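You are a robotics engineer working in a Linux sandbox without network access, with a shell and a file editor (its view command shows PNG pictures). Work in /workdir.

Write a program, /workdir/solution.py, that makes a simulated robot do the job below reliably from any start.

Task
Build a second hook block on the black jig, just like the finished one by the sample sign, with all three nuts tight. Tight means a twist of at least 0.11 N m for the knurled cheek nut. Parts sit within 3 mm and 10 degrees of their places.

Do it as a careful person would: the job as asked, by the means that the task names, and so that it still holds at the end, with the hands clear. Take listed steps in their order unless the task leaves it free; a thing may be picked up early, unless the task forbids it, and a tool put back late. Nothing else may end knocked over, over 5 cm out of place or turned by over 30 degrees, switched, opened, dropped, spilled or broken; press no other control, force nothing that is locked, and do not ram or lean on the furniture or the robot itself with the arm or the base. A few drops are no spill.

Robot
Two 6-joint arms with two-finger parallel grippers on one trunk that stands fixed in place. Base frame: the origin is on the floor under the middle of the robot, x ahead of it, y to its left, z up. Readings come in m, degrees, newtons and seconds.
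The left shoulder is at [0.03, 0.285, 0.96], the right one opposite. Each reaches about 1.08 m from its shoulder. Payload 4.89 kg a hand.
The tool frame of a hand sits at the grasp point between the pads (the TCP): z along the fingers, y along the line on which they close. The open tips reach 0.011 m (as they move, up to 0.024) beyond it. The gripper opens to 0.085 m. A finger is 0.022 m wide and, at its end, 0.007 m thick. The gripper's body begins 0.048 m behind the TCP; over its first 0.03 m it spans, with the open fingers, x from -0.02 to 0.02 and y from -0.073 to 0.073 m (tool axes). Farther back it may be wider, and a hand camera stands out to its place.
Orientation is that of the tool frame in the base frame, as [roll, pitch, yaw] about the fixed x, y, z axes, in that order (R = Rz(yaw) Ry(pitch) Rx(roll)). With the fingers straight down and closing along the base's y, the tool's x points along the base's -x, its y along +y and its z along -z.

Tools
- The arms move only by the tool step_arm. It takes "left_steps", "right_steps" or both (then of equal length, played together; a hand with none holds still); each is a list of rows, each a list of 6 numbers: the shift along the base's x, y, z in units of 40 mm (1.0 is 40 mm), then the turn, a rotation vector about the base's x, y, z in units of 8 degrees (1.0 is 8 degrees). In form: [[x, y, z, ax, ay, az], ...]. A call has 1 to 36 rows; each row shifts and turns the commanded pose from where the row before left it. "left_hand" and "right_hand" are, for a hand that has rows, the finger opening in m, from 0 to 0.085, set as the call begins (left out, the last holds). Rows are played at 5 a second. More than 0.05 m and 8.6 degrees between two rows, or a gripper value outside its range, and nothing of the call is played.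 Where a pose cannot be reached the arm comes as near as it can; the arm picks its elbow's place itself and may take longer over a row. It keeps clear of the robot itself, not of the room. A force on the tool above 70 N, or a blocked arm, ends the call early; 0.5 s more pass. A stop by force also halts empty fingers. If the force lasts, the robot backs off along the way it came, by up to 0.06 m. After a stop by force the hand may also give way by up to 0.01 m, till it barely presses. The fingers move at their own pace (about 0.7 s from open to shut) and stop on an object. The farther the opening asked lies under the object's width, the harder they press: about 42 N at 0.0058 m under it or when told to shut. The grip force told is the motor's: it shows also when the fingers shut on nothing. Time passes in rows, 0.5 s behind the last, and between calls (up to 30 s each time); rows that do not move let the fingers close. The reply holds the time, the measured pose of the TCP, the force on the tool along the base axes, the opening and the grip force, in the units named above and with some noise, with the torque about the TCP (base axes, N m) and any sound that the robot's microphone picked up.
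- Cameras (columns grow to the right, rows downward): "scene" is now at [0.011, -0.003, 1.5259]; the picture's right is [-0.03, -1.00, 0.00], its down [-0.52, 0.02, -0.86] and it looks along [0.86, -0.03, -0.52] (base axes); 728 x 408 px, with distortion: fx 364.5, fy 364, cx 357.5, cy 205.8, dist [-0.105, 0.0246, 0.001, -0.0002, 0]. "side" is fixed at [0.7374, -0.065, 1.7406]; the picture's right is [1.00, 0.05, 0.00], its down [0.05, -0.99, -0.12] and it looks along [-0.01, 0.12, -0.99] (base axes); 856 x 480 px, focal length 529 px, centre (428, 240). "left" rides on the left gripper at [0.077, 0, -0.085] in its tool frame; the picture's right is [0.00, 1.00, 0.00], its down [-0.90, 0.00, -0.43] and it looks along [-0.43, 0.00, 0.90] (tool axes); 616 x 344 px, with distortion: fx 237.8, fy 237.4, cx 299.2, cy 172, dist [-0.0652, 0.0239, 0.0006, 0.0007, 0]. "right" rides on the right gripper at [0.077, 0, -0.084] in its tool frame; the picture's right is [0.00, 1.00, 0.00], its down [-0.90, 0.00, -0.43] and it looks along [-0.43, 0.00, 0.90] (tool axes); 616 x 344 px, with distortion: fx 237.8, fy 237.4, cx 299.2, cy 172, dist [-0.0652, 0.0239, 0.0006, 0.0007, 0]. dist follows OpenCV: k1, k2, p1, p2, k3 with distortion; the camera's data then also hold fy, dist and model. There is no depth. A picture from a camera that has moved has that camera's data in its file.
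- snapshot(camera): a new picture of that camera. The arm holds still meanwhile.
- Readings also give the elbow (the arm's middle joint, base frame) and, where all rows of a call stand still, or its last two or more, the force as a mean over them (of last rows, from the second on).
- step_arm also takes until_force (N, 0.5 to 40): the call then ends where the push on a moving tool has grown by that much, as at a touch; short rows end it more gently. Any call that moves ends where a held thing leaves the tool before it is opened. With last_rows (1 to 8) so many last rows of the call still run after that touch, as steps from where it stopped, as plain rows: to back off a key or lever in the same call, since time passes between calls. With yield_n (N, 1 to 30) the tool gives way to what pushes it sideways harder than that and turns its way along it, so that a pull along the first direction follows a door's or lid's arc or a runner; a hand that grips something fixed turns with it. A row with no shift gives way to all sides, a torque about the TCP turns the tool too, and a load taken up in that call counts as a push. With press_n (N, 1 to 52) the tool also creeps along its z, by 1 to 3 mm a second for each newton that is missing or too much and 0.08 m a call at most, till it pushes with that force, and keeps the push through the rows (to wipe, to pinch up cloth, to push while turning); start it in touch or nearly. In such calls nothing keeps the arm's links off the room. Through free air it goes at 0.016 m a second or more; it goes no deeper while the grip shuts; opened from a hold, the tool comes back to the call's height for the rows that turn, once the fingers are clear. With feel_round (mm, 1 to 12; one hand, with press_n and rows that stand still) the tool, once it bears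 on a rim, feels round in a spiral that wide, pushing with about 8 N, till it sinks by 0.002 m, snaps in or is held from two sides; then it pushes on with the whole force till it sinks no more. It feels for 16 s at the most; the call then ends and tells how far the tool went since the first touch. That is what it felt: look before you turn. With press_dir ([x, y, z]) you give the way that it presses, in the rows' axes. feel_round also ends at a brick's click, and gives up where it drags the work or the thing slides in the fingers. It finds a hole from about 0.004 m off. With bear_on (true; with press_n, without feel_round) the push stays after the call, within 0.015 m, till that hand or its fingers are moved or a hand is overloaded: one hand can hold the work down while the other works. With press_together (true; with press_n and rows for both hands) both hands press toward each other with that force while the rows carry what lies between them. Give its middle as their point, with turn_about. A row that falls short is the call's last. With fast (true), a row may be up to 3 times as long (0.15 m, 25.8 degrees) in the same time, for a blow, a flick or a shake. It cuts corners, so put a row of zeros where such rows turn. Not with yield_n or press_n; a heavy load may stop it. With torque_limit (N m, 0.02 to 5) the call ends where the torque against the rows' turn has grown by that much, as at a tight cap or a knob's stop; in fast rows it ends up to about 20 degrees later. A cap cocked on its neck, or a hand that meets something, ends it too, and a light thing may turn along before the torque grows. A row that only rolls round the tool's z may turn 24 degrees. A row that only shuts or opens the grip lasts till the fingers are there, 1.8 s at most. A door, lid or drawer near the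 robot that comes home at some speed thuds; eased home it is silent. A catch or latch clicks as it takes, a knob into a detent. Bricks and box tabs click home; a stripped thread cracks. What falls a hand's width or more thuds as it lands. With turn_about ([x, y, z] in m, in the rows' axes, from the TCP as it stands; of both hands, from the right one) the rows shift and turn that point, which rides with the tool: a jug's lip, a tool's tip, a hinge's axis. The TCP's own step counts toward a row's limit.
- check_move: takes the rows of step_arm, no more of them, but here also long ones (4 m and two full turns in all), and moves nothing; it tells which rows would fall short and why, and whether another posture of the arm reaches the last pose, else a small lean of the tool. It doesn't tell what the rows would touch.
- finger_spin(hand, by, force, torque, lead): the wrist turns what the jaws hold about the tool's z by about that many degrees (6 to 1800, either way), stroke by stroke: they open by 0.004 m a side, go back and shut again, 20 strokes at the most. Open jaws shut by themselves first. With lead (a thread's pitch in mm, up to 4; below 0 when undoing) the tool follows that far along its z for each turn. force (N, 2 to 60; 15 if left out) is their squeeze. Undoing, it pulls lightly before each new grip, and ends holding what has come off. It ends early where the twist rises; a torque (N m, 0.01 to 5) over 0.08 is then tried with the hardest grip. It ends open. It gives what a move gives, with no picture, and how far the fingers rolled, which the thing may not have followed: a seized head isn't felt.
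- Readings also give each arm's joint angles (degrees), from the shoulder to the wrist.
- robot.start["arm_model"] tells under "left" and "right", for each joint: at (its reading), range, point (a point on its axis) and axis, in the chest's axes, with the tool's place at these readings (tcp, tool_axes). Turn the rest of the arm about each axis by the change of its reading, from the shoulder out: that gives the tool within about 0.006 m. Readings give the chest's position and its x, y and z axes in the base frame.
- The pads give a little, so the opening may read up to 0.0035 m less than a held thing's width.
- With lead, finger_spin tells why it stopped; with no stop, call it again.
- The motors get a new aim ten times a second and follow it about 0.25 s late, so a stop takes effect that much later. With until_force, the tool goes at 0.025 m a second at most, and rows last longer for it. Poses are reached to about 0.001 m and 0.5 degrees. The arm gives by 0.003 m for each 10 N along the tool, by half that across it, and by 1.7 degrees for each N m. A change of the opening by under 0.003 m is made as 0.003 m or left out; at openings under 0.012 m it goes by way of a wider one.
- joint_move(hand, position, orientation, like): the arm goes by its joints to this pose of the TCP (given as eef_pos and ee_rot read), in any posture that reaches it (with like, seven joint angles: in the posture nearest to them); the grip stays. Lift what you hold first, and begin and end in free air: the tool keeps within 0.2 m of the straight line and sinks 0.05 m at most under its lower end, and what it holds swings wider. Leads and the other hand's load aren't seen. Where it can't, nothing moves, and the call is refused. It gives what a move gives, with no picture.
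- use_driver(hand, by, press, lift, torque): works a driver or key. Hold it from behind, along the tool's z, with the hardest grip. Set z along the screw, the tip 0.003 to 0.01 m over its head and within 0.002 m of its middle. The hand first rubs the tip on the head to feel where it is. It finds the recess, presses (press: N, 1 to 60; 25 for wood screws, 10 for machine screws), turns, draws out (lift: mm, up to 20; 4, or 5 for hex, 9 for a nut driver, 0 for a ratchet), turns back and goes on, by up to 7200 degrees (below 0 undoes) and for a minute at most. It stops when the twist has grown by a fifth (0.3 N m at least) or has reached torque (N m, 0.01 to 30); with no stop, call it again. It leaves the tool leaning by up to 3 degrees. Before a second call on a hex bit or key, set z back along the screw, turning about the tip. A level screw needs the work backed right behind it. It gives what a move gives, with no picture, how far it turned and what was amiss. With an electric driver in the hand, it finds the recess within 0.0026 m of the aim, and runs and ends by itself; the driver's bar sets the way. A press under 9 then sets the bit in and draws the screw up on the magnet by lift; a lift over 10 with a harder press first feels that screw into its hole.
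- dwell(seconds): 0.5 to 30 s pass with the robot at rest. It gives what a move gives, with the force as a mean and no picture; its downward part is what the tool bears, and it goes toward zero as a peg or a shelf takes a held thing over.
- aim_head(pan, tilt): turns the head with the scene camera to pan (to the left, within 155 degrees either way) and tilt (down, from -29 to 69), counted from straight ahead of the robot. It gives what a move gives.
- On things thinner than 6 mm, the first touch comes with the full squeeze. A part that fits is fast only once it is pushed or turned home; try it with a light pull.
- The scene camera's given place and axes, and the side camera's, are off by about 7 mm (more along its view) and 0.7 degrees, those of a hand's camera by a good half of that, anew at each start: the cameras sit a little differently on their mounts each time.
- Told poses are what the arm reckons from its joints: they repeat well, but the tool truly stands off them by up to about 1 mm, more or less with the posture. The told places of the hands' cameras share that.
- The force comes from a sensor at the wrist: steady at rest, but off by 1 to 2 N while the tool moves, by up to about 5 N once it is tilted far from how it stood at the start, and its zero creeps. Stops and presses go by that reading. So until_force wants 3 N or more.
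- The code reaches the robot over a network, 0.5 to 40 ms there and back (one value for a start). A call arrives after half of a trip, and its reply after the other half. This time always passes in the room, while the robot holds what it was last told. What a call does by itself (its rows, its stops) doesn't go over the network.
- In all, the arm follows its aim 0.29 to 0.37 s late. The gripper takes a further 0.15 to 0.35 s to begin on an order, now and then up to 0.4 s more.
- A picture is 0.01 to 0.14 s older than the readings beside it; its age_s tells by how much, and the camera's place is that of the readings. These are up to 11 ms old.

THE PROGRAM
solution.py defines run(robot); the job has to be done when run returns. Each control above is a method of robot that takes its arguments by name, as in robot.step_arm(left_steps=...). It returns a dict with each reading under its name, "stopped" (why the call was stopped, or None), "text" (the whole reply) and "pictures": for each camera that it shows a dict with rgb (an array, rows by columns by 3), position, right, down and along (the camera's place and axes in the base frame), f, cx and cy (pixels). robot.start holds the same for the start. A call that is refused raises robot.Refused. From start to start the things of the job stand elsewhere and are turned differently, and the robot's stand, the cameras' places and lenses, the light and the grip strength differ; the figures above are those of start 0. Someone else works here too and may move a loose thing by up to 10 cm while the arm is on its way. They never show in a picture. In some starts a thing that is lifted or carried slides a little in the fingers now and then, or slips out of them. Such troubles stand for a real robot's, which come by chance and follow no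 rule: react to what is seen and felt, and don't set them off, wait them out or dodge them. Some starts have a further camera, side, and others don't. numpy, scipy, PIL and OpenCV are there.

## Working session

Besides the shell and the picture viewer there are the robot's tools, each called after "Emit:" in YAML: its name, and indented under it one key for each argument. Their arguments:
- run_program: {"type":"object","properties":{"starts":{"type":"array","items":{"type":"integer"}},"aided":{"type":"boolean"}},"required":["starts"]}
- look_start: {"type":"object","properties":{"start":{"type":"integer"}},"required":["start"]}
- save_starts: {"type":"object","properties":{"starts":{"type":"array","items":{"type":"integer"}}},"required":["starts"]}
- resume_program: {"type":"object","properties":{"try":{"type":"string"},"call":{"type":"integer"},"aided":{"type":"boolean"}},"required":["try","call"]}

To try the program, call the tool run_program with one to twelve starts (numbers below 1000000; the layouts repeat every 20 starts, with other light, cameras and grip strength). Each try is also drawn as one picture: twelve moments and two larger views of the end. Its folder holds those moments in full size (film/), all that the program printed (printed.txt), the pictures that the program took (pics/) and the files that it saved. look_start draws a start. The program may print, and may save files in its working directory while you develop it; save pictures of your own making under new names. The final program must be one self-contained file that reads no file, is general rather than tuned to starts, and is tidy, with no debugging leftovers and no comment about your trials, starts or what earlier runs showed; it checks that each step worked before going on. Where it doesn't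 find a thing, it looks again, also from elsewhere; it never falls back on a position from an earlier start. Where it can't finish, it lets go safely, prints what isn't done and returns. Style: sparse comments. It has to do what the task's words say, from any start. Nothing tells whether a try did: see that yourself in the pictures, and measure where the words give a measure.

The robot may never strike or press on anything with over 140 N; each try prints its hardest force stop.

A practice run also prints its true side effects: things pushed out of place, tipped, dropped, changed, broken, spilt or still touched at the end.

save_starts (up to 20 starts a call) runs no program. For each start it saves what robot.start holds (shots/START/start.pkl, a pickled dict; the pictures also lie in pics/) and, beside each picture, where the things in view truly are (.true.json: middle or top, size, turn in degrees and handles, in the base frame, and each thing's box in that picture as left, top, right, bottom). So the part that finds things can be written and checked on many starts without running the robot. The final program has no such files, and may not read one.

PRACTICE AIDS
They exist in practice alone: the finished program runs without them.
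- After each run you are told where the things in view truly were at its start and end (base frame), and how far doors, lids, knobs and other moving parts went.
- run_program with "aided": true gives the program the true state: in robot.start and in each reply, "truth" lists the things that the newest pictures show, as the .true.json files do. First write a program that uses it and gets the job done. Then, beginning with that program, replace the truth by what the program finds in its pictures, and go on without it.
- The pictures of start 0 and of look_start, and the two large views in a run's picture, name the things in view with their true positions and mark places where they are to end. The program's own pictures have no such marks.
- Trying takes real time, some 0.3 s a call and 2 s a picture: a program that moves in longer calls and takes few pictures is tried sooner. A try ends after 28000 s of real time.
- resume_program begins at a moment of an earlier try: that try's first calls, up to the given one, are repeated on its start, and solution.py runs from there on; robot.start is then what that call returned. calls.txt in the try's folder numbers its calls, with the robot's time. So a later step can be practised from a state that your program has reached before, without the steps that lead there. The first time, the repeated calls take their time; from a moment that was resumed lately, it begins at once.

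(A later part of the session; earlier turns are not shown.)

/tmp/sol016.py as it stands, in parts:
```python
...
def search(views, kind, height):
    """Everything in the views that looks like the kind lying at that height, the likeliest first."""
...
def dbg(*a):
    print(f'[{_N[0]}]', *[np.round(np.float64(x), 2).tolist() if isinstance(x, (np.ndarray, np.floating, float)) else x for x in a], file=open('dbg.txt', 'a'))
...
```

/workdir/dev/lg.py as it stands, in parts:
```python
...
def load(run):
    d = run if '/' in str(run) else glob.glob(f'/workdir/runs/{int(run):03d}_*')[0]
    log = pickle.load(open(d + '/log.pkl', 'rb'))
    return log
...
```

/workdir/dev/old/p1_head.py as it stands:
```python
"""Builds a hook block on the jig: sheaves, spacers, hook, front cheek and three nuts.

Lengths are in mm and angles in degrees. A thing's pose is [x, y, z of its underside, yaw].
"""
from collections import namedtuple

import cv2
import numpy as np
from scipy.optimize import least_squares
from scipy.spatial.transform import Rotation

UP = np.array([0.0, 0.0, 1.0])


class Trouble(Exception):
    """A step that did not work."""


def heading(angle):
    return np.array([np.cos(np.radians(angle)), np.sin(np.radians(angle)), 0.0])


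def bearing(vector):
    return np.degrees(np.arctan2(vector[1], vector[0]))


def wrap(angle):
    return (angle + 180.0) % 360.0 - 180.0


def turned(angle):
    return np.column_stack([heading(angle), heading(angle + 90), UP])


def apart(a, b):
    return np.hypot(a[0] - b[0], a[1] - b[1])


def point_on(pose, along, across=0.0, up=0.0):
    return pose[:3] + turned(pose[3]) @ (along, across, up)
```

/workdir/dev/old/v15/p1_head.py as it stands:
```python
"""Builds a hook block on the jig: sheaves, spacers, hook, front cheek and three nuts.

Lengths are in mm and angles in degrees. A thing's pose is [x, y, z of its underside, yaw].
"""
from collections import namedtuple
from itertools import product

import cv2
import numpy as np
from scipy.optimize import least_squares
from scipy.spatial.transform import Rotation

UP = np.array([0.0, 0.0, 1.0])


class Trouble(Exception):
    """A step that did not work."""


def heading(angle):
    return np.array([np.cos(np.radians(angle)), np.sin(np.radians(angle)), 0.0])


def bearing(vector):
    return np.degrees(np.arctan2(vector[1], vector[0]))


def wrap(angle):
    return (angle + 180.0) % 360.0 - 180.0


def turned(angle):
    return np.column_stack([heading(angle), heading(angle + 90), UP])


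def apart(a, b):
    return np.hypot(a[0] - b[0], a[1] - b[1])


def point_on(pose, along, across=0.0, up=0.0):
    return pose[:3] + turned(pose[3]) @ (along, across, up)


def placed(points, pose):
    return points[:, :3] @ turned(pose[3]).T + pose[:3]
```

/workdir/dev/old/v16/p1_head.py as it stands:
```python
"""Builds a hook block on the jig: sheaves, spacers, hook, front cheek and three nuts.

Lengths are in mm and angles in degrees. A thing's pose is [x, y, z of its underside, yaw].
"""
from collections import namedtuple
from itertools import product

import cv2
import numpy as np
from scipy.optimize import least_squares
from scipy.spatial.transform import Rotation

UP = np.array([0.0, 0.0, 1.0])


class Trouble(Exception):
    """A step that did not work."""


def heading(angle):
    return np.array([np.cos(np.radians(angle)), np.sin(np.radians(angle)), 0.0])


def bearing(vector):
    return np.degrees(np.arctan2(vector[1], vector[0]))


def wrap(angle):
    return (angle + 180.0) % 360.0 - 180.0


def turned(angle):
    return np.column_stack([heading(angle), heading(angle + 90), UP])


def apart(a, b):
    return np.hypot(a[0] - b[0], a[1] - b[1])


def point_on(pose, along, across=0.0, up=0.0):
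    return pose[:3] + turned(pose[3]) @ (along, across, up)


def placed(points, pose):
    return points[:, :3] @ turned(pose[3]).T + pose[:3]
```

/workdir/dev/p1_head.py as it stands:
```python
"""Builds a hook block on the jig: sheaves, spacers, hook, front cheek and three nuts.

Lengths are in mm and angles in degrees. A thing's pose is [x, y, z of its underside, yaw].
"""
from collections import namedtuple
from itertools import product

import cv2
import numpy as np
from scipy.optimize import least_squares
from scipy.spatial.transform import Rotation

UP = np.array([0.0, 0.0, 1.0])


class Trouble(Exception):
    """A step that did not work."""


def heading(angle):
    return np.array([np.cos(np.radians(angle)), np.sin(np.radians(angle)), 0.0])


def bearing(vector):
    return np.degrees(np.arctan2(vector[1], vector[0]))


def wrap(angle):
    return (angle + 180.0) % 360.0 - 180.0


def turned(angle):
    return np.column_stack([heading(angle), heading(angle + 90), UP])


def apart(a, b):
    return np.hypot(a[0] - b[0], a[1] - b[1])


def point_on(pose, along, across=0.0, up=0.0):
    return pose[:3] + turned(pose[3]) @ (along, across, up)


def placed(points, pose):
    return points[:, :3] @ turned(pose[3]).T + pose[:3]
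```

```bash
cd /workdir; grep -n "stroke\|nut top\|press\|zero after\|TROUBLE" runs/019_start60/dbg.txt | cut -c1-150 | sed -n 1,75p
```

```text
97:[187] === stroke middle nut right 0 354.82 34.82
99:[195] nut top 5.49 [0.34, -0.45, -3.51] [0.1, 0.6, 1.9] 0.01
100:[197] zero after -0.01
101:[203] stroke 2769.41 -320.32 False 0.1 20.0 31.8 [0.2, -0.2, 2.6] [-0.16, 0.05, 25.69]
102:[207] stroke 2449.41 -320.43 False 0.1 19.5 31.7 [0.0, 0.1, 4.4] [-0.26, -0.05, 25.99]
103:[212] stroke 2129.41 -320.12 False 0.4 19.5 31.6 [1.1, 0.1, 3.0] [1.24, 0.05, 25.29]
104:[217] stroke 1809.41 -319.92 False 0.2 20.0 31.5 [-0.5, 0.1, 0.8] [-0.26, 0.05, 25.19]
105:[221] stroke 1489.41 -320.22 False 0.1 20.0 31.6 [-0.1, 0.3, 0.4] [-0.16, 0.15, 25.49]
106:[226] stroke 1169.41 -320.22 False 0.3 19.5 31.9 [-0.1, 0.1, 3.1] [-0.06, -0.25, 25.99]
107:[230] stroke 849.41 -239.12 True -0.99 20.0 31.9 [-1.0, 2.6, 0.5] [0.14, 0.25, 25.49]
108:[238] nut top 0.69 [0.34, -0.25, -8.31] [0.3, 0.5, 1.2] -0.0
109:[239] press 0.23 [-0.9, -1.2, 22.0] [0.84, -0.35, 34.79]
110:[240] press 0.44 [0.2, -0.7, 23.1] [1.84, -0.75, 34.79]
111:[241] press 0.62 [1.6, -2.2, 24.8] [2.24, -1.25, 34.79]
112:[242] press 0.66 [4.0, -3.1, 22.9] [2.24, -2.05, 34.89]
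113:[243] press 0.61 [3.2, -5.0, 23.1] [2.24, -2.25, 34.89]
114:[244] press 0.78 [2.0, -4.5, 24.7] [2.54, -2.55, 34.89]
115:[245] press 0.75 [-0.2, -7.3, 27.5] [2.54, -3.05, 34.89]
116:[246] press 0.88 [-0.5, -6.9, 27.4] [2.24, -3.05, 34.79]
117:[247] press 0.81 [-1.4, -8.8, 29.8] [2.14, -3.75, 34.89]
118:[248] press 1.25 [-0.8, -10.2, 32.4] [1.64, -4.15, 34.79]
119:[251] press 1.35 [-4.8, -10.9, 34.7] [1.54, -4.55, 34.79]
120:[254] press 1.35 [-6.0, -12.2, 36.7] [1.54, -4.95, 34.79]
121:[257] press 1.36 [-6.4, -10.8, 38.9] [1.24, -4.55, 34.69]
122:[260] press 1.46 [-7.2, -12.0, 38.9] [0.34, -4.35, 34.69]
123:[261] press 1.27 [-9.4, -10.3, 40.0] [0.34, -3.65, 34.79]
124:[262] press 1.1 [-10.6, -11.1, 39.4] [0.04, -3.25, 34.79]
125:[263] press -0.38 [-12.9, -8.9, 39.5] [-0.56, -2.15, 34.19]
126:[264] press 0.38 [-9.9, -5.6, 37.7] [0.14, -1.55, 32.99]
127:[265] !!! TROUBLE stopped in row 3 (right hand): the held thing left the tool; the commanded pose is now the measured one [880.8, -65.9, 836.7] 10
129:[269] === stroke middle nut right 0 354.84 34.84
131:[277] nut top 0.69 [0.12, 0.04, -8.31] [0.6, 0.3, 2.0] 0.0
132:[278] press 0.44 [-0.9, -1.0, 21.0] [1.22, -0.16, 34.79]
133:[279] press 0.62 [0.6, -2.3, 23.2] [1.82, -0.46, 34.89]
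134:[280] press 0.51 [1.3, -2.5, 25.8] [2.42, -1.26, 34.89]
135:[281] press 0.13 [3.6, -3.5, 24.1] [2.82, -2.16, 34.69]
136:[282] press 0.48 [3.0, -6.1, 23.5] [2.62, -2.86, 34.89]
137:[283] press 0.75 [1.7, -7.3, 23.2] [2.22, -3.16, 34.79]
138:[284] press 0.87 [0.1, -8.2, 25.9] [2.32, -3.36, 34.89]
139:[285] press 0.92 [-0.3, -9.4, 27.9] [2.32, -4.06, 34.89]
140:[286] press 1.07 [-1.5, -10.4, 30.2] [2.12, -4.56, 34.89]
141:[287] press 1.2 [-1.8, -10.6, 30.7] [1.62, -4.76, 34.89]
142:[288] press 1.28 [-4.7, -11.8, 34.3] [1.32, -4.66, 34.79]
143:[289] press 1.26 [-6.2, -12.1, 37.0] [0.92, -4.56, 35.09]
144:[292] press 1.31 [-6.6, -12.9, 38.3] [0.52, -4.16, 35.09]
145:[295] press 1.44 [-6.9, -11.7, 39.5] [0.42, -4.26, 34.89]
146:[298] press 3.08 [-9.9, -12.1, 39.7] [-0.48, -4.06, 34.59]
147:[300] zero after 0.07
148:[301] !!! TROUBLE the arm fell short [880.9, -63.5, 840.4] 11.5
150:[304] === stroke middle nut right 0 354.87 34.87
152:[312] nut top 0.55 [-0.0, -0.04, -8.41] [0.9, -0.1, 2.0] 0.01
153:[313] press 0.39 [-3.4, -1.2, 21.4] [0.7, -0.04, 34.79]
154:[314] press 0.49 [-0.5, -0.6, 23.6] [1.5, -0.34, 34.69]
155:[315] press 0.7 [1.4, -0.9, 23.7] [1.9, -1.04, 34.69]
156:[316] press 0.74 [0.3, -3.3, 24.5] [1.8, -1.34, 34.69]
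157:[317] press 0.65 [0.4, -3.2, 26.3] [1.7, -1.44, 34.59]
158:[318] press 0.74 [0.2, -4.1, 25.8] [1.6, -1.94, 34.69]
159:[319] press 0.09 [0.4, -5.2, 27.8] [2.3, -2.14, 34.89]
160:[320] press 0.6 [0.2, -4.2, 28.9] [2.6, -2.54, 34.99]
161:[321] press 0.9 [-0.4, -7.8, 29.3] [2.4, -3.64, 34.69]
162:[322] press 0.95 [-1.9, -8.5, 29.4] [2.0, -4.04, 34.69]
163:[323] press 0.97 [-2.1, -10.8, 32.0] [1.3, -4.34, 34.79]
164:[324] press 1.14 [-5.1, -11.0, 33.5] [1.2, -4.54, 34.79]
165:[325] press 1.25 [-6.0, -10.6, 36.7] [0.7, -4.54, 34.59]
166:[326] press 1.25 [-8.9, -11.9, 38.8] [0.4, -4.54, 34.59]
167:[329] press 1.34 [-8.4, -11.0, 38.6] [0.1, -4.24, 34.59]
168:[330] press -0.45 [-9.9, -7.1, 39.7] [0.4, -2.24, 34.09]
169:[331] !!! TROUBLE stopped in row 3 (right hand): the held thing left the tool; the commanded pose is now the measured one [882.5, -66.0, 836.2] 10
171:[335] === stroke middle nut right 0 354.85 34.85
173:[343] nut top 0.65 [-0.73, -0.31, -8.31] [-0.6, 0.5, 2.1] -0.0
174:[344] press 0.5 [-4.1, -1.2, 22.7] [0.07, -0.01, 34.69]
175:[345] press 0.39 [-1.4, -1.2, 23.8] [0.67, -0.41, 34.69]
176:[346] press 0.68 [-0.2, -1.4, 23.3] [1.27, -0.91, 34.79]
177:[347] press 0.78 [0.6, -2.4, 25.2] [1.47, -1.31, 34.79]
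178:[348] press 0.3 [3.3, -3.9, 25.1] [1.97, -2.11, 34.69]
```

```bash
cd /workdir; cat > dev/presses.py <<'E'
import sys,re,glob,json
import numpy as np
for d in sorted(glob.glob('/workdir/runs/'+sys.argv[1])):
    print(d[-7:]); seq=[]; head=''; st=[]; cnt={}
    def flush():
        global seq
        if seq:
            cnt[head]=cnt.get(head,0)+1
            if cnt[head]<=int(sys.argv[2]): print('  ',head,'gap',gap,' '.join(f'{t*10:.0f}' for t,_,_ in seq),'| F',round(max(np.hypot(*f[:2]) for _,f,_ in seq)),'d',round(max(np.hypot(*p[:2]) for _,_,p in seq),1), st[-1:] )
            st.clear()
        seq=[]
    for l in open(d+'/dbg.txt'):
        if m:=re.search(r'=== stroke (\w+).* nut (\w+) (\d+)',l): flush(); head=f'{m[1][:4]} {m[2][0]}{m[3]}'; tot=0
        elif m:=re.search(r'nut top (\S+)',l): flush(); gap=m[1]
        elif m:=re.search(r'\] stroke (\S+) (\S+) (\w+) (\S+) \S+ (\S+)',l): tot-=float(m[2]); st.append(f'{tot:.0f} {m[3][0]} {m[4]} g{m[5]}')
        elif m:=re.search(r'press (\S+) (\[.*?\]) (\[.*?\])',l): seq.append((float(m[1]),json.loads(m[2]),json.loads(m[3])))
    flush()
E
python3 dev/presses.py '019*' 2
```

```text
start60
   midd r0 gap 0.69 2 4 6 7 6 8 8 9 8 12 14 14 14 15 13 11 -4 4 | F 16 d 5.2 ['2160 T -0.99 g31.9']
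   midd r0 gap 0.69 4 6 5 1 5 8 9 9 11 12 13 13 13 14 31 | F 16 d 5.0 []
   wide r5 gap 0.53 2 0 5 11 1 0 -0 12 15 15 15 16 18 16 18 11 17 19 14 | F 3 d 10.0 ['2157 T -1.3 g32.1']
   wide r5 gap 0.43 2 6 6 4 5 6 12 13 9 -0 3 8 4 | F 7 d 9.3 []
start61
   midd r20 gap 1.46 4 5 8 6 8 9 11 10 8 14 14 12 | F 12 d 4.9 ['1535 F 0.77 g31.5']
   midd r20 gap 1.36 3 5 2 -1 2 | F 7 d 4.1 []
start64
   midd l0 gap 0.85 10 12 13 14 17 19 23 | F 11 d 4.5 ['2164 T -0.8 g33.3']
   wide l0 gap 0.63 5 9 11 1 0 1 1 1 3 2 1 1 -1 1 -0 -0 -1 -0 2 12 20 20 | F 12 d 2.5 ['2165 T -0.79 g33.3']
   hook r0 gap 0.54 8 9 13 10 17 22 | F 9 d 4.6 ['1920 T -0.39 g33.7']
   midd l0 gap 0.45 12 12 14 18 20 21 | F 9 d 4.7 []
   wide l0 gap 0.43 4 15 19 15 13 2 | F 6 d 2.9 []
start66
   midd r0 gap 0.51 3 -3 -2 13 14 13 15 15 15 17 19 20 | F 7 d 3.3 ['2167 T 0.2 g38.2']
   midd r0 gap 0.49 9 13 15 16 8 21 | F 10 d 4.2 []
   wide l0 gap 0.67 5 9 15 14 16 21 | F 6 d 2.5 ['2160 T -0.5 g37.5']
   hook r0 gap -0.23 7 8 9 15 20 | F 4 d 3.1 ['2184 T -1.4 g38.0']
   wide l0 gap 0.67 13 18 18 14 14 21 | F 7 d 2.2 []
start68
   midd r0 gap 0.61 2 6 11 10 13 14 16 17 22 | F 14 d 4.8 ['2290 T -0.21 g21.6']
   midd r0 gap 0.49 8 11 11 1 10 18 21 | F 10 d 4.5 []
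   wide l0 gap 0.35 -1 7 11 13 10 17 12 22 | F 6 d 2.4 ['2291 T 0.01 g21.9']
   wide l0 gap 0.27 18 13 13 14 16 18 17 16 16 19 19 17 18 | F 16 d 4.4 []
start74
   midd l0 gap 0.64 6 -1 13 12 12 14 15 20 24 | F 11 d 5.0 ['2162 T -0.7 g22.0']
   midd l0 gap 0.39 8 13 14 19 19 22 | F 7 d 3.5 []
   wide l0 gap 0.47 -2 9 -2 13 10 16 22 | F 9 d 4.9 ['2170 T -0.8 g21.6']
   hook l0 gap -0.39 6 12 12 13 15 18 21 | F 7 d 3.9 ['2179 T -1.0 g22.1']
   hook l0 gap -0.36 9 13 16 19 21 | F 7 d 4.7 []
start75
   midd l0 gap 0.11 -2 -2 11 13 13 15 5 | F 10 d 4.1 ['2284 T -0.3 g24.2']
   midd l0 gap 0.03 9 9 12 12 14 21 | F 9 d 4.5 []
   wide l0 gap 0.03 2 10 12 10 12 19 20 | F 9 d 4.6 ['2290 T -1.01 g24.7']
   hook l0 gap 0.05 6 9 5 7 -2 18 18 21 | F 8 d 4.7 ['1921 F 1.12 g24.8']
   wide l0 gap -0.09 7 14 10 11 14 6 | F 8 d 3.5 []
start76
start77
   midd l0 gap 0.98 9 11 1 | F 8 d 0.7 ['2173 T -0.9 g23.8']
   midd l0 gap 0.8 3 9 0 | F 5 d 3.1 []
   wide l0 gap 0.4 4 9 10 2 11 -8 20 20 25 | F 11 d 4.7 ['2293 T -1.31 g23.0']
   hook l0 gap 0.6 2 10 10 12 15 15 21 | F 10 d 3.7 ['1945 T -1.0 g22.9']
   wide l0 gap 0.56 1 14 17 16 -1 18 18 18 20 -2 23 | F 6 d 3.7 []
start79
   midd l0 gap 0.68 8 8 12 12 13 12 20 25 | F 13 d 5.2 ['2283 T -1.3 g31.0']
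   wide l0 gap 0.44 -2 10 12 11 14 20 | F 10 d 4.8 ['2285 T -1.91 g30.9']
   hook l0 gap 0.46 4 10 12 15 17 21 | F 10 d 4.6 ['1919 T -0.9 g30.6']
   midd l0 gap 0.44 7 11 14 17 20 | F 9 d 3.9 []
   wide l0 gap 0.56 2 12 13 18 20 20 | F 10 d 4.7 []
start80
   midd r0 gap 0.67 11 16 6 | F 8 d 0.8 ['2163 T -0.7 g27.6']
   midd r0 gap 0.57 -2 14 13 13 14 13 17 21 | F 11 d 4.0 []
   wide r5 gap 0.39 10 14 14 17 19 23 | F 12 d 8.2 ['2159 T -0.3 g27.9']
   hook r0 gap -0.33 6 12 12 12 15 18 19 20 | F 8 d 3.8 ['2189 T -1.2 g28.3']
   wide r5 gap 0.43 5 14 14 17 21 | F 13 d 7.9 []
start81
   midd r20 gap 0.49 10 -4 -2 | F 9 d 4.0 ['2163 T -2.0 g35.6']
   midd r20 gap 0.58 7 4 18 | F 8 d 3.3 []
```

```bash
cd /workdir; for s in 64 68 75 77; do echo $s; grep "plan.*nut\|found nut" runs/019_start$s/dbg.txt | cut -c1-90; done; grep -n "=== stroke wide" runs/019_start64/dbg.txt | head -1; grep -A45 "=== stroke wide" runs/019_start64/dbg.txt | head -42 | cut -c1-110; python3 - <<'E'
import sys,glob,collections; sys.path.insert(0,'/workdir/dev')
from lg import *
c=collections.Counter()
for d in sorted(glob.glob('/workdir/runs/019*')):
    for i,(n,k,o) in enumerate(load(d)):
        for key in o:
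            if 'sound' in key or 'hear' in key: c[d[-2:],key,str(o[key])[:60]]+=1
print(c)
E
```

```text
64
[168] === plan middle nut 10.6 left (np.float64(150.0), 0) 0.0
[171] found nut 0.73 [541.9, -59.78, 760.23, 0.0] 0.63 eye [4.47, 3.37, -167.82]
[262] === plan wide end nut 10.66 right (np.float64(195.0), 0) 0.0
[265] found nut 0.95 [392.93, -208.56, 760.52, 0.0] 0.96 eye [4.22, 1.36, -171.4]
[362] === plan hook end nut 10.8 right (np.float64(195.0), 0) 0.0
[365] found nut 0.95 [437.8, -81.81, 760.52, 0.0] 0.98 eye [4.78, 0.21, -171.41]
68
[247] === plan middle nut 11.1 right (np.float64(195.0), 0) 0.0
[249] found nut 0.83 [691.67, -174.09, 760.09, 0.0] 0.8 eye [7.99, -0.44, -170.77]
[277] === plan middle nut 11.12 right (np.float64(195.0), 0) 0.0
[280] found nut 0.82 [691.98, -176.73, 760.09, 0.0] 0.78 eye [7.68, -0.53, -171.34]
[414] === plan wide end nut 10.83 left (np.float64(150.0), 0) 0.0
[416] found nut 0.88 [666.66, -47.67, 760.21, 0.0] 0.84 eye [0.95, -0.67, -163.74]
75
[175] === plan middle nut 10.68 right (np.float64(210.0), 0) 0.0
[177] found nut 0.96 [470.85, -0.12, 759.98, 0.0] 0.95 eye [1.11, 5.38, -169.22]
[313] === plan wide end nut 10.65 right (np.float64(210.0), 0) 0.0
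[315] found nut 0.96 [406.35, -88.83, 759.98, 0.0] 0.93 eye [-0.46, 5.9, -168.53]
[401] === plan hook end nut 10.94 right (np.float64(210.0), 0) 0.0
[404] found nut 0.97 [595.41, -95.4, 759.98, 0.0] 0.94 eye [0.63, 6.15, -169.14]
77
[178] === plan middle nut 10.63 right (np.float64(210.0), 0) 0.0
[181] found nut 0.95 [503.64, 60.79, 759.93, 0.0] 0.92 eye [7.33, 3.0, -166.24]
[353] === plan wide end nut 10.61 left (np.float64(165.0), 0) 0.0
[356] found nut 0.92 [530.22, 100.49, 759.8, 0.0] 0.93 eye [6.07, 2.05, -167.09]
[447] === plan hook end nut 10.71 right (np.float64(210.0), 0) 0.0
[450] found nut 0.96 [427.95, 28.74, 759.93, 0.0] 0.92 eye [7.15, 1.33, -165.84]
127:[282] === stroke wide end nut left 0 315.07 -4.93
[282] === stroke wide end nut left 0 315.07 -4.93
[285] jig 0.61 [682.27, -67.32, 776.23, 225.22] 0.7
[291] nut top 5.45 [0.12, -0.15, -3.53] [-0.1, 0.1, 1.1] 0.01
[293] zero after -0.02
[298] stroke 2752.5 -320.17 False 0.1 19.8 33.8 [-0.4, 0.0, 2.9] [0.02, 0.35, 25.67]
[302] stroke 2432.5 -320.37 False 0.1 19.8 33.9 [-0.1, -0.3, 2.8] [-0.18, 0.45, 25.47]
[306] stroke 2112.5 -320.07 False 0.1 20.1 33.6 [-0.2, -0.3, -0.3] [0.12, 0.25, 25.27]
[311] stroke 1792.5 -320.07 False 0.0 20.1 34.0 [-0.2, 0.3, -0.6] [0.32, -0.05, 25.17]
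[315] stroke 1472.5 -320.37 False 0.1 20.1 33.2 [0.2, 0.2, 2.5] [0.02, -0.05, 25.37]
[320] stroke 1152.5 -320.47 False 0.3 19.8 34.1 [-0.2, 0.0, 2.7] [0.02, -0.05, 25.87]
[325] stroke 832.5 -243.67 True -0.79 19.8 33.3 [-0.8, 1.5, -0.2] [0.32, 0.35, 25.67]
[333] nut top 0.63 [0.42, -0.05, -8.33] [-0.3, 0.1, 0.8] 0.01
[334] press 0.49 [-1.5, 0.2, 22.1] [0.82, -0.85, 34.87]
[335] press 0.87 [-1.6, -0.5, 24.5] [1.12, -1.25, 34.87]
[336] press 1.13 [-1.4, -2.7, 26.2] [1.82, -1.75, 34.57]
[337] press 0.14 [-1.9, -1.8, 27.8] [1.52, -1.95, 34.57]
[338] press 0.02 [-2.5, -1.7, 28.1] [1.62, -1.95, 34.47]
[339] press 0.12 [-2.4, -2.5, 28.3] [1.12, -2.05, 34.67]
[340] press 0.12 [-2.7, -2.1, 28.0] [0.82, -2.15, 34.57]
[341] press 0.13 [-3.1, -1.7, 28.0] [0.62, -2.05, 34.57]
[342] press 0.32 [-2.9, -1.9, 27.6] [0.52, -2.35, 34.67]
[343] press 0.16 [-5.3, -1.7, 28.8] [0.32, -2.45, 34.67]
[344] press 0.08 [-5.0, -2.0, 27.6] [0.02, -2.35, 34.67]
[345] press 0.08 [-5.7, -1.8, 29.6] [-0.28, -2.15, 34.67]
[346] press -0.11 [-5.6, -0.9, 26.7] [-0.48, -1.95, 34.67]
[347] press 0.06 [-8.0, -0.8, 28.1] [-0.58, -1.85, 34.57]
[348] press -0.02 [-7.8, -1.0, 27.4] [-0.58, -1.65, 34.67]
[349] press -0.03 [-8.5, 1.6, 27.6] [-0.98, -1.35, 34.67]
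[350] press -0.11 [-8.8, 2.1, 27.7] [-0.88, -1.05, 34.57]
[351] press -0.0 [-8.8, 1.8, 27.9] [-1.08, -0.95, 34.57]
[352] press 0.19 [-9.4, 4.0, 27.8] [-0.98, -0.75, 34.37]
[353] press 1.2 [-10.0, 4.4, 27.9] [-1.08, -0.55, 34.37]
[356] press 1.99 [-10.5, 5.0, 29.3] [-0.88, -0.05, 34.37]
[359] press 2.02 [-11.1, 5.4, 33.3] [-0.68, 0.25, 34.27]
[361] zero after -0.02
[362] === plan hook end nut 10.8 right (np.float64(195.0), 0) 0.0
[365] found nut 0.95 [437.8, -81.81, 760.52, 0.0] 0.98 eye [4.78, 0.21, -171.41]
[369] close [-0.29, 0.45, 0.0] 0.65
[370] touch 760.18 760.52
[373] gripped 20.1 33.8 top [0.08, 0.05, 24.98] held [-0.09, -0.08, 24.98] 0.0 0.76
[376] held 20.1 [0.18, -0.02, -0.0] 0.0 0.81
[376] jig 0.57 [682.38, -66.71, 776.52, 223.91] 0.83
Counter()
```

```bash
cd /workdir; python3 - <<'E'
import re,json,glob
for d in sorted(glob.glob('runs/016*')):
    head=None; last=None; seen=set()
    for l in open(d+'/dbg.txt'):
        if m:=re.search(r'=== stroke (\w+)',l): head=m[1]; t0=None
        elif m:=re.search(r'\] stroke (\S+)',l):
            if float(m[1])>2060 and t0 is None: t0=m[1]
        elif m:=re.search(r'snug (\[.*?\])',l): last=json.loads(m[1])
        elif (re.search(r'\] tight|does not get',l)) and head not in seen:
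            seen.add(head); print(d[-2:],head,t0,' '.join(f'{10*x:.0f}' for x in last))
E
```

```text
40 middle 2072.54 2 0 0 0 2 10 10 14 14 14 28
40 hook 2387.55 2 0 0 0 2 10 10 14 14 14 28
40 wide 2072.0 2 1 -3 2 0 2 2 3 2 3 2 2 3 3 1 7 7 10 12 16
42 middle 2071.91 0 0 -1 0 -1 6 10 12 12 12 17
42 hook 2071.97 3 4 5 4 4 4 3 6 4 6 4 5 6 7 5 7 7 8 7 9 8 8 9 10 10 9 10 8 8 10 11 13 12 10 8 9 9 9
42 wide 2071.94 2 6 4 4 2 2 6 4 6 6 4 6 6 10 12 16
43 middle 2071.87 2 1 2 2 -1 9 12 13 15 14 20
43 hook 2387.28 13 10 8 11 18
43 wide 2072.4 -1 -2 -2 -1 -1 -1 1 -2 -1 -0 -1 -2 -1 -2 -3 3 9 12 13 13 9 10 13 16
44 middle 2071.92 2 2 3 1 2 8 7 9 8 10 11 10 12 8 9 11 12 16
44 hook 2072.44 2 2 4 4 4 7 9 8 9 8 8 6 4 5 8 8 5 6 6 6 9 7 6 6 4
47 middle 2072.13 2 2 -0 -0 2 1 3 2 1 1 1 -0 3 2 2 1 8 10 12 12 12 11 9 8 6 6 10 11 10 8 10 11 14 10 10 7
47 hook 2072.24 2 1 2 3 4 2 3 6 4 4 6 3 5 8 5 8 6 7 8 8 8 6 8 3 5 6 7 7 6 8 7 7
47 wide 2072.05 1 -1 1 2 1 7 9 11 14 11 9 8 8 12 14 14 15 12 8 5 6 10 11 9 6
53 middle 2072.06 2 -2 0 1 1 8 11 12 13 12 7 9 15 13 15 13 11 8 9 9 11 12 10 8
53 hook 2072.09 5 4 3 4 2 3 4 5 6 6 7 6 8 6 7 7 9 8 10 10 9 9 10 10 9 7 9 6 8 9 9 10 9 9 9
53 wide 2072.13 0 0 0 1 0 6 8 10 13 15
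58 middle 2071.89 0 -2 0 0 0 6 4 6 8 10 12 14 16
58 hook 2387.27 9 10 7 6 14 12 16
58 wide 2072.01 -1 -1 -2 -2 -1 -1 1 -0 -1 2 -0 -0 2 3 2 4 9 9 10 8 6 13 17
```

```bash
cd /workdir; grep "plan.*nut\|stroke\|nut top\|press\|zero after\|TROUBLE" runs/019_start61/dbg.txt | cut -c1-120 | sed -n 3,62p; grep "plan.*nut\|stroke\|nut top\|press\|zero after\|TROUBLE" runs/019_start81/dbg.txt | cut -c1-120 | sed -n '3p;20,60p'
```

```text
[245] === plan middle nut 30.2 right (np.float64(195.0), 16) 0.0
[263] === stroke middle nut right 20 252.87 156.87
[272] nut top 4.76 [0.27, 0.18, -4.26] [-0.3, -1.1, 0.5] 0.0
[274] zero after -0.02
[279] stroke 2439.78 -95.94 False 0.41 19.5 31.0 [-1.1, -0.3, -0.1] [0.07, 0.21, 28.48]
[283] stroke 2343.78 -95.8 False 0.31 19.5 31.4 [-1.7, 0.1, 0.2] [-0.43, 0.21, 28.38]
[287] stroke 2247.78 -96.24 False 1.11 20.1 27.3 [-2.7, 0.5, -0.5] [-0.33, 0.01, 28.08]
[291] stroke 2151.78 -96.2 False 0.9 20.1 27.3 [-0.5, 2.0, 0.2] [-0.23, -0.09, 28.28]
[296] stroke 2055.78 -95.84 False 0.61 19.5 29.0 [-1.1, 2.3, 0.1] [-0.03, 0.11, 28.58]
[300] stroke 1959.78 -95.8 False 1.11 20.1 31.6 [-2.3, 2.3, 1.0] [0.17, 0.11, 28.78]
[305] stroke 1863.78 -96.1 False 0.8 20.1 31.4 [-1.0, 1.5, -0.3] [-0.23, -0.19, 28.78]
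[310] stroke 1767.78 -96.14 False 1.2 19.5 30.6 [-0.4, 1.2, -0.2] [-0.23, -0.39, 29.08]
[315] stroke 1671.78 -95.7 False 0.8 19.5 31.5 [-1.5, 1.4, -0.6] [-0.23, 0.11, 29.68]
[320] stroke 1575.78 -95.8 False 0.91 20.1 27.7 [-0.6, -2.3, 0.1] [0.17, 0.41, 29.18]
[324] stroke 1479.78 -95.8 False 0.71 20.1 27.7 [-1.3, -0.4, -0.1] [-0.03, 0.91, 28.88]
[329] stroke 1383.78 -95.84 False 1.21 19.5 31.0 [-1.7, -1.1, 0.2] [-0.33, 0.51, 29.08]
[333] stroke 1287.78 -95.7 False 0.63 19.5 30.7 [-2.5, -1.0, 0.6] [0.17, 0.91, 29.18]
[337] stroke 1191.78 -95.97 False 1.01 20.1 31.0 [-1.5, -2.8, 0.2] [-0.13, 0.81, 28.98]
[342] stroke 1095.78 -96.07 False 1.51 20.1 31.3 [-2.4, 1.4, 0.6] [-0.33, 0.31, 29.88]
[347] stroke 999.78 -95.87 False 0.77 19.5 31.5 [0.3, 2.2, 0.8] [-1.23, 0.01, 29.08]
[355] nut top 1.46 [0.17, 0.58, -7.56] [-1.4, -1.9, 1.0] -0.03
[356] press 0.42 [-4.2, -3.7, 21.4] [1.87, 2.71, 38.18]
[357] press 0.5 [-3.4, -3.0, 21.9] [2.37, 2.71, 38.08]
[358] press 0.76 [-3.6, -4.0, 23.7] [2.77, 2.71, 37.78]
[359] press 0.64 [-3.8, -5.1, 24.1] [2.97, 3.01, 37.68]
[360] press 0.8 [-5.0, -5.9, 24.4] [3.37, 2.41, 37.88]
[361] press 0.89 [-4.1, -4.9, 27.8] [3.57, 2.21, 37.78]
[362] press 1.06 [-6.3, -6.3, 28.4] [3.77, 1.91, 37.78]
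[363] press 0.98 [-4.5, -6.5, 30.1] [4.17, 1.81, 37.98]
[364] press 0.82 [-5.7, -8.0, 33.7] [4.27, 1.61, 37.98]
[367] press 1.39 [-6.1, -8.3, 34.7] [4.27, 1.51, 37.78]
[370] press 1.44 [-8.7, -7.9, 35.7] [4.47, 1.01, 37.68]
[371] press 1.18 [-7.5, -8.8, 39.2] [4.87, 0.41, 37.98]
[372] !!! TROUBLE stopped in row 3 (right hand): the held thing left the tool; the commanded pose is now the measured on
[376] === stroke middle nut right 20 252.96 156.96
[384] nut top 1.36 [0.11, 0.4, -7.66] [-0.7, -1.8, 1.5] 0.01
[385] press 0.34 [-4.2, -5.2, 20.1] [1.7, 3.43, 37.88]
[386] press 0.51 [-4.4, -5.0, 22.8] [2.2, 3.03, 37.78]
[387] press 0.17 [-3.4, -4.5, 22.4] [2.3, 2.53, 37.58]
[388] press -0.07 [-3.1, -5.2, 22.4] [2.7, 2.53, 37.48]
[389] press 0.21 [-2.9, -4.7, 23.0] [3.2, 2.53, 37.58]
[390] !!! TROUBLE stopped in row 3 (right hand): the held thing left the tool; the commanded pose is now the measured on
[394] === stroke middle nut right 20 252.94 156.94
[402] nut top 1.25 [-0.5, 0.27, -7.76] [-0.9, -2.3, 1.1] 0.0
[403] press 0.07 [-6.4, -6.4, 20.5] [0.99, 2.3, 37.08]
[404] press 0.3 [-7.9, -5.7, 21.7] [1.49, 2.5, 37.08]
[405] press 0.34 [-5.9, -5.3, 22.5] [1.49, 2.3, 37.38]
[406] press 0.38 [-7.3, -8.5, 22.0] [1.89, 2.1, 37.38]
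[407] press 0.44 [-7.3, -6.9, 23.1] [2.39, 1.6, 37.28]
[408] press 0.68 [-6.8, -8.4, 22.6] [2.49, 1.5, 37.18]
[409] press 0.68 [-7.1, -7.5, 22.2] [2.49, 1.1, 37.18]
[410] press 0.75 [-7.1, -7.8, 22.7] [2.69, 1.1, 37.28]
[411] press 1.11 [-5.8, -7.6, 24.5] [3.49, 1.5, 37.78]
[412] press 0.61 [-4.5, -6.2, 27.9] [3.59, 1.0, 37.68]
[413] press 0.76 [-4.3, -6.2, 28.9] [3.79, 0.3, 37.58]
[414] press 1.08 [-4.8, -8.3, 30.5] [3.69, 0.1, 37.58]
[415] !!! TROUBLE stopped in row 3 (right hand): the held thing left the tool; the commanded pose is now the measured on
[419] === stroke middle nut right 20 252.93 156.93
[427] nut top 0.74 [0.09, -0.23, -8.26] [-1.0, -1.5, 1.6] -0.0
[428] press 0.49 [-6.0, -6.3, 19.7] [1.59, 2.41, 37.38]
[231] === plan middle nut 30.36 right (np.float64(195.0), 16) 0.0
[331] stroke 1470.87 -96.08 False -1.28 19.9 35.8 [1.9, -1.7, 1.1] [0.41, -1.17, 29.22]
[335] stroke 1374.87 -96.24 False -1.01 19.9 35.6 [0.6, -3.1, 0.6] [0.51, -0.97, 29.12]
[341] stroke 1278.87 -96.11 False -1.31 19.6 35.8 [0.4, -4.3, 0.1] [0.61, -1.17, 29.22]
[346] stroke 1182.87 -96.11 False -1.99 19.9 36.0 [1.6, -2.0, 0.6] [0.31, -1.07, 28.72]
[350] stroke 1086.87 -96.01 False -1.3 19.9 35.5 [1.4, -2.2, 0.9] [0.51, -0.97, 29.02]
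[355] stroke 990.87 -96.21 False -0.77 19.9 35.7 [2.8, -1.4, 0.8] [0.41, -0.97, 29.22]
[359] stroke 894.87 -95.74 False -2.1 19.6 36.0 [1.0, -1.2, 1.1] [0.31, -0.97, 29.02]
[364] stroke 798.87 -95.51 False -2.19 19.9 35.5 [1.0, -0.9, 0.2] [0.51, -1.17, 28.72]
[369] stroke 702.87 -96.24 False -1.3 19.9 35.9 [1.1, -1.0, -0.1] [0.31, -0.97, 28.92]
[373] stroke 606.87 -50.71 True -2.0 19.9 35.6 [2.6, -2.0, 0.1] [0.71, -0.77, 29.52]
[383] nut top 0.49 [0.72, 0.09, -8.52] [1.3, -1.1, 0.9] 0.14
[384] press 0.98 [-4.2, -6.5, 21.1] [1.71, 1.23, 37.22]
[385] press -0.44 [-6.3, -6.6, 23.6] [2.01, 0.93, 36.72]
[386] press -0.21 [0.7, -3.9, 23.2] [3.51, 1.93, 36.72]
[387] !!! TROUBLE stopped in row 3 (right hand): the held thing left the tool; the commanded pose is now the measured on
[391] === stroke middle nut right 20 252.99 156.99
[400] nut top 0.58 [-0.12, 0.05, -8.42] [1.5, -1.3, 1.0] 0.12
[401] press 0.74 [-1.4, -5.0, 20.7] [0.97, 2.39, 37.22]
[402] press 0.43 [-6.1, -5.7, 23.7] [1.37, 2.49, 36.72]
[405] press 1.76 [-3.0, -3.9, 23.1] [1.37, 2.99, 36.72]
[406] !!! TROUBLE stopped in row 3 (right hand): the held thing left the tool; the commanded pose is now the measured on
[410] === stroke middle nut right 20 253.04 157.04
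[418] nut top 0.29 [0.09, -0.1, -8.72] [1.0, -2.2, 1.1] 0.15
[419] press 0.53 [-5.8, -6.3, 20.2] [1.08, 1.34, 37.32]
[420] press 1.15 [-6.6, -7.6, 21.3] [1.48, 0.64, 37.02]
[421] press 0.23 [-6.6, -5.9, 25.4] [2.28, 2.24, 37.12]
[422] press 1.12 [-5.6, -5.3, 24.4] [2.08, 2.04, 37.02]
[423] press 0.02 [-4.4, -3.7, 28.0] [2.68, 2.24, 37.02]
[424] press 0.6 [-1.5, -4.3, 27.0] [3.48, 2.34, 37.02]
[425] press 0.38 [1.4, -2.3, 26.8] [4.58, 2.64, 36.82]
[426] press -0.24 [3.0, -1.4, 27.3] [5.68, 2.54, 36.62]
[427] press -0.29 [5.4, -2.6, 29.7] [6.48, 2.54, 36.92]
[428] !!! TROUBLE stopped in row 3 (right hand): the held thing left the tool; the commanded pose is now the measured on
[432] === stroke middle nut right 20 253.02 157.02
[441] nut top 0.58 [-0.37, -0.2, -8.42] [2.0, -0.7, 1.5] 0.12
[442] press 1.05 [-2.2, -5.6, 20.3] [0.72, 1.54, 37.32]
[445] press 1.77 [-5.8, -9.1, 24.4] [1.02, 1.14, 36.92]
[446] press 0.63 [-5.4, -7.5, 24.5] [1.72, 1.94, 36.62]
[447] press -0.35 [-3.5, -4.0, 28.0] [3.22, 3.44, 36.92]
[450] press 1.33 [-2.9, -2.8, 26.9] [3.42, 3.34, 36.82]
[451] press 0.32 [-1.8, -2.7, 30.5] [3.92, 3.84, 36.92]
```

```bash
cd /workdir; python3 - <<'E'
import sys; sys.path.insert(0,'/workdir/dev')
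from off import *
for d,lo,hi in (('runs/019_start61',262,292),('runs/019_start81',325,347),('runs/019_start81',374,390)):
  log=load(d); print(d)
  for i in range(lo,hi):
    n,k,o=log[i]
    if n!='step_arm' or 'right_steps' not in k: continue
    print(i,o['right_ee_rot'],round(o['right_width']*1000),o['right_wrist_force'],o['right_wrist_torque'],np.round(o['right_joint angles'][-3:]),[x for x in k if 'steps' not in x])
E
```

```text
runs/019_start61
262 [179.7, 16.2, -165.3] 29 [-0.7, -0.6, -1.1] [0.09, -0.14, 0.02] [114.  90.   2.] []
264 [-179.5, 20.0, -154.8] 12 [-0.8, -1.2, -1.4] [0.16, -0.18, 0.04] [116.  88.  -8.] ['right_hand']
266 [-179.9, 19.9, -107.1] 12 [-0.2, -1.0, -0.9] [0.17, -0.05, 0.02] [103.  73. -59.] ['right_hand']
267 [179.4, 20.3, -107.4] 12 [-1.2, -1.6, -0.4] [0.22, -0.16, -0.03] [102.  72. -59.] ['until_force']
268 [-179.8, 19.8, -107.1] 12 [-0.7, -1.9, 0.1] [0.25, -0.09, 0.0] [103.  73. -59.] []
269 [-179.8, 19.8, -107.1] 12 [-0.5, -1.6, 0.1] [0.2, -0.06, 0.01] [103.  73. -59.] []
270 [-179.8, 19.8, -107.1] 12 [-0.6, -1.4, 0.1] [0.19, -0.08, -0.01] [103.  73. -59.] []
271 [-179.8, 19.8, -107.1] 12 [-0.8, -1.7, -0.1] [0.23, -0.11, 0.0] [103.  73. -59.] []
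272 [-179.8, 19.8, -107.1] 12 [-0.3, -1.1, 0.5] [0.15, -0.05, 0.01] [104.  73. -59.] ['until_force']
273 [-179.8, 19.8, -107.1] 12 [-1.0, -1.5, -0.3] [0.21, -0.12, -0.02] [101.  73. -59.] []
274 [-179.8, 19.8, -107.1] 12 [-0.9, -1.3, 0.0] [0.16, -0.1, -0.02] [101.  73. -59.] []
275 [-179.8, 19.8, -107.1] 28 [-0.8, -1.5, -0.7] [0.22, -0.12, 0.01] [104.  73. -59.] ['right_hand']
276 [180.0, 20.3, -107.2] 28 [-0.8, -1.1, -0.1] [0.15, -0.1, 0.0] [106.  72. -59.] ['until_force']
277 [180.0, 20.3, -107.2] 28 [-0.6, -1.3, -0.2] [0.18, -0.09, 0.01] [106.  72. -59.] []
278 [-180.0, 20.3, -107.1] 20 [-1.3, -1.6, 0.0] [0.23, -0.11, 0.01] [106.  72. -59.] ['right_hand']
279 [-179.8, 20.1, 157.0] 20 [-1.1, -0.3, -0.1] [0.03, -0.1, 0.05] [110. 104.  42.] ['torque_limit']
280 [-179.8, 20.1, 157.0] 29 [-0.6, -0.7, -0.1] [0.08, -0.08, 0.07] [110. 104.  42.] ['right_hand']
281 [-179.9, 20.3, -106.9] 29 [-0.3, -1.7, -0.9] [0.26, -0.04, 0.02] [106.  72. -59.] []
282 [-179.9, 20.3, -106.9] 20 [-0.7, -2.3, -0.6] [0.34, -0.06, 0.05] [106.  72. -59.] ['right_hand']
283 [-179.9, 20.3, 157.1] 20 [-1.7, 0.1, 0.2] [-0.04, -0.03, 0.05] [111. 104.  42.] ['torque_limit']
284 [-179.9, 20.3, 157.1] 29 [-0.3, -0.8, -0.3] [0.07, -0.05, 0.05] [111. 104.  41.] ['right_hand']
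285 [-179.9, 20.3, -107.2] 28 [-1.1, -1.7, -1.1] [0.27, -0.15, -0.02] [106.  72. -59.] []
286 [-179.9, 20.3, -107.2] 20 [-1.4, -1.9, -0.3] [0.27, -0.12, 0.0] [106.  72. -59.] ['right_hand']
287 [-179.8, 20.2, 156.7] 20 [-2.7, 0.5, -0.5] [0.11, 0.0, 0.09] [110. 104.  42.] ['torque_limit']
288 [179.8, 20.4, 156.8] 29 [0.1, -0.4, -0.2] [0.01, 0.01, 0.03] [112. 104.  42.] ['right_hand']
289 [180.0, 20.3, -107.4] 29 [-0.6, -1.1, -0.6] [0.15, -0.1, -0.01] [106.  72. -59.] []
290 [179.9, 20.3, -107.3] 20 [-1.6, -1.3, -0.7] [0.19, -0.14, -0.01] [106.  72. -59.] ['right_hand']
291 [179.8, 20.0, 156.6] 20 [-0.5, 2.0, 0.2] [0.19, -0.01, 0.08] [111. 104.  42.] ['torque_limit']
runs/019_start81
325 [-179.9, 20.0, -106.7] 28 [0.7, -1.6, 0.3] [0.19, 0.08, 0.11] [105.  73. -59.] []
326 [-179.9, 20.0, -106.7] 20 [1.1, -1.9, 0.6] [0.22, 0.13, 0.14] [105.  73. -59.] ['right_hand']
327 [-179.7, 19.9, 157.6] 20 [1.2, -1.9, 0.3] [-0.1, 0.09, 0.0] [110. 104.  41.] ['torque_limit']
328 [-179.7, 19.9, 157.6] 28 [0.3, 0.0, 0.2] [0.01, 0.04, 0.03] [110. 104.  41.] ['right_hand']
329 [-179.8, 20.0, -107.1] 28 [0.7, -1.3, 0.5] [0.15, 0.07, 0.11] [106.  73. -59.] []
330 [-179.7, 20.0, -107.1] 20 [0.0, -1.6, 0.1] [0.18, 0.01, 0.09] [106.  73. -59.] ['right_hand']
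331 [-179.8, 19.9, 157.0] 20 [1.9, -1.7, 1.1] [-0.32, 0.17, -0.02] [110. 104.  42.] ['torque_limit']
332 [-179.8, 19.9, 157.0] 28 [0.7, 0.7, -0.3] [-0.08, 0.09, -0.03] [109. 104.  42.] ['right_hand']
333 [-179.7, 19.8, -106.7] 28 [0.4, -1.3, 0.2] [0.17, 0.02, 0.1] [106.  73. -59.] []
334 [-179.7, 19.8, -106.6] 20 [0.6, -1.5, 0.5] [0.17, 0.05, 0.12] [106.  73. -59.] ['right_hand']
335 [-179.6, 19.8, 156.9] 20 [0.6, -3.1, 0.6] [-0.09, 0.15, 0.0] [109. 104.  42.] ['torque_limit']
336 [-179.8, 19.7, 157.1] 28 [0.2, 1.3, -0.3] [-0.19, 0.03, -0.03] [109. 104.  42.] ['right_hand']
337 [-179.7, 19.6, -107.0] 28 [1.5, -2.1, 0.0] [0.3, 0.17, 0.14] [106.  73. -59.] []
338 [-179.9, 20.1, -107.1] 28 [1.8, -1.8, -0.1] [0.27, 0.23, 0.15] [106.  73. -59.] []
339 [-179.9, 20.1, -107.1] 28 [1.2, -1.7, -0.2] [0.25, 0.13, 0.11] [106.  73. -59.] []
340 [-179.9, 20.1, -106.8] 20 [1.5, -1.6, -0.1] [0.23, 0.18, 0.15] [106.  73. -59.] ['right_hand']
341 [-179.7, 20.4, 157.0] 20 [0.4, -4.3, 0.1] [-0.26, 0.12, -0.02] [110. 104.  42.] ['torque_limit']
342 [-179.8, 20.3, 156.9] 29 [1.4, 0.8, -0.2] [-0.12, 0.18, -0.05] [110. 104.  42.] ['right_hand']
343 [179.9, 20.5, -106.6] 29 [0.4, -0.4, -0.2] [0.08, 0.01, 0.09] [106.  72. -59.] []
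344 [-179.9, 20.0, -107.1] 29 [1.8, -0.9, 0.2] [0.13, 0.2, 0.15] [106.  73. -59.] []
345 [-179.7, 19.7, -107.0] 20 [1.3, -1.1, -0.3] [0.17, 0.14, 0.16] [106.  73. -59.] ['right_hand']
346 [-179.7, 19.8, 157.0] 20 [1.6, -2.0, 0.6] [-0.17, 0.14, -0.05] [109. 104.  42.] ['torque_limit']
runs/019_start81
374 [-179.8, 20.3, -156.9] 28 [1.3, -0.1, 0.6] [0.03, 0.21, 0.06] [125.  88.  -6.] ['right_hand']
375 [-179.8, 20.3, -156.9] 28 [1.4, -0.9, -0.1] [0.14, 0.18, 0.11] [123.  88.  -6.] []
376 [180.0, 19.9, -107.2] 12 [1.0, -1.4, -0.5] [0.23, 0.12, 0.11] [103.  73. -58.] ['right_hand']
377 [180.0, 19.9, -106.7] 12 [1.8, -1.1, 0.3] [0.15, 0.21, 0.16] [102.  73. -59.] ['until_force']
378 [180.0, 19.9, -106.7] 12 [1.3, -1.1, 0.3] [0.14, 0.18, 0.13] [103.  73. -59.] []
379 [180.0, 19.9, -106.7] 12 [1.6, -1.2, 0.7] [0.14, 0.2, 0.15] [102.  73. -59.] []
380 [180.0, 19.9, -106.7] 12 [1.4, -1.1, 0.4] [0.14, 0.19, 0.13] [102.  73. -59.] []
381 [180.0, 19.9, -106.7] 12 [1.2, -1.2, 0.5] [0.15, 0.16, 0.14] [102.  73. -59.] []
382 [180.0, 19.9, -106.7] 12 [1.3, -1.2, 0.6] [0.15, 0.16, 0.14] [102.  73. -59.] []
383 [180.0, 19.9, -106.7] 12 [1.3, -1.1, 0.9] [0.18, 0.14, 0.13] [103.  73. -59.] ['until_force']
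384 [179.9, 19.9, -113.9] 12 [-4.2, -6.5, 21.1] [0.05, 0.53, 0.24] [108.  74. -51.] ['press_n', 'press_dir']
385 [-179.9, 19.8, -121.7] 12 [-6.3, -6.6, 23.6] [-0.2, 0.37, 0.1] [113.  76. -43.] ['press_n', 'press_dir']
386 [-179.9, 20.4, -129.1] 16 [0.7, -3.9, 23.2] [0.04, 0.38, 0.13] [117.  78. -35.] ['press_n', 'press_dir']
387 [179.8, 20.3, -132.0] 12 [-0.3, -0.7, 2.5] [0.11, 0.06, 0.1] [118.  79. -32.] ['press_n', 'press_dir']
389 [179.8, 20.4, -132.0] 12 [1.4, -1.2, -0.8] [0.2, 0.16, 0.13] [117.  79. -32.] []
```

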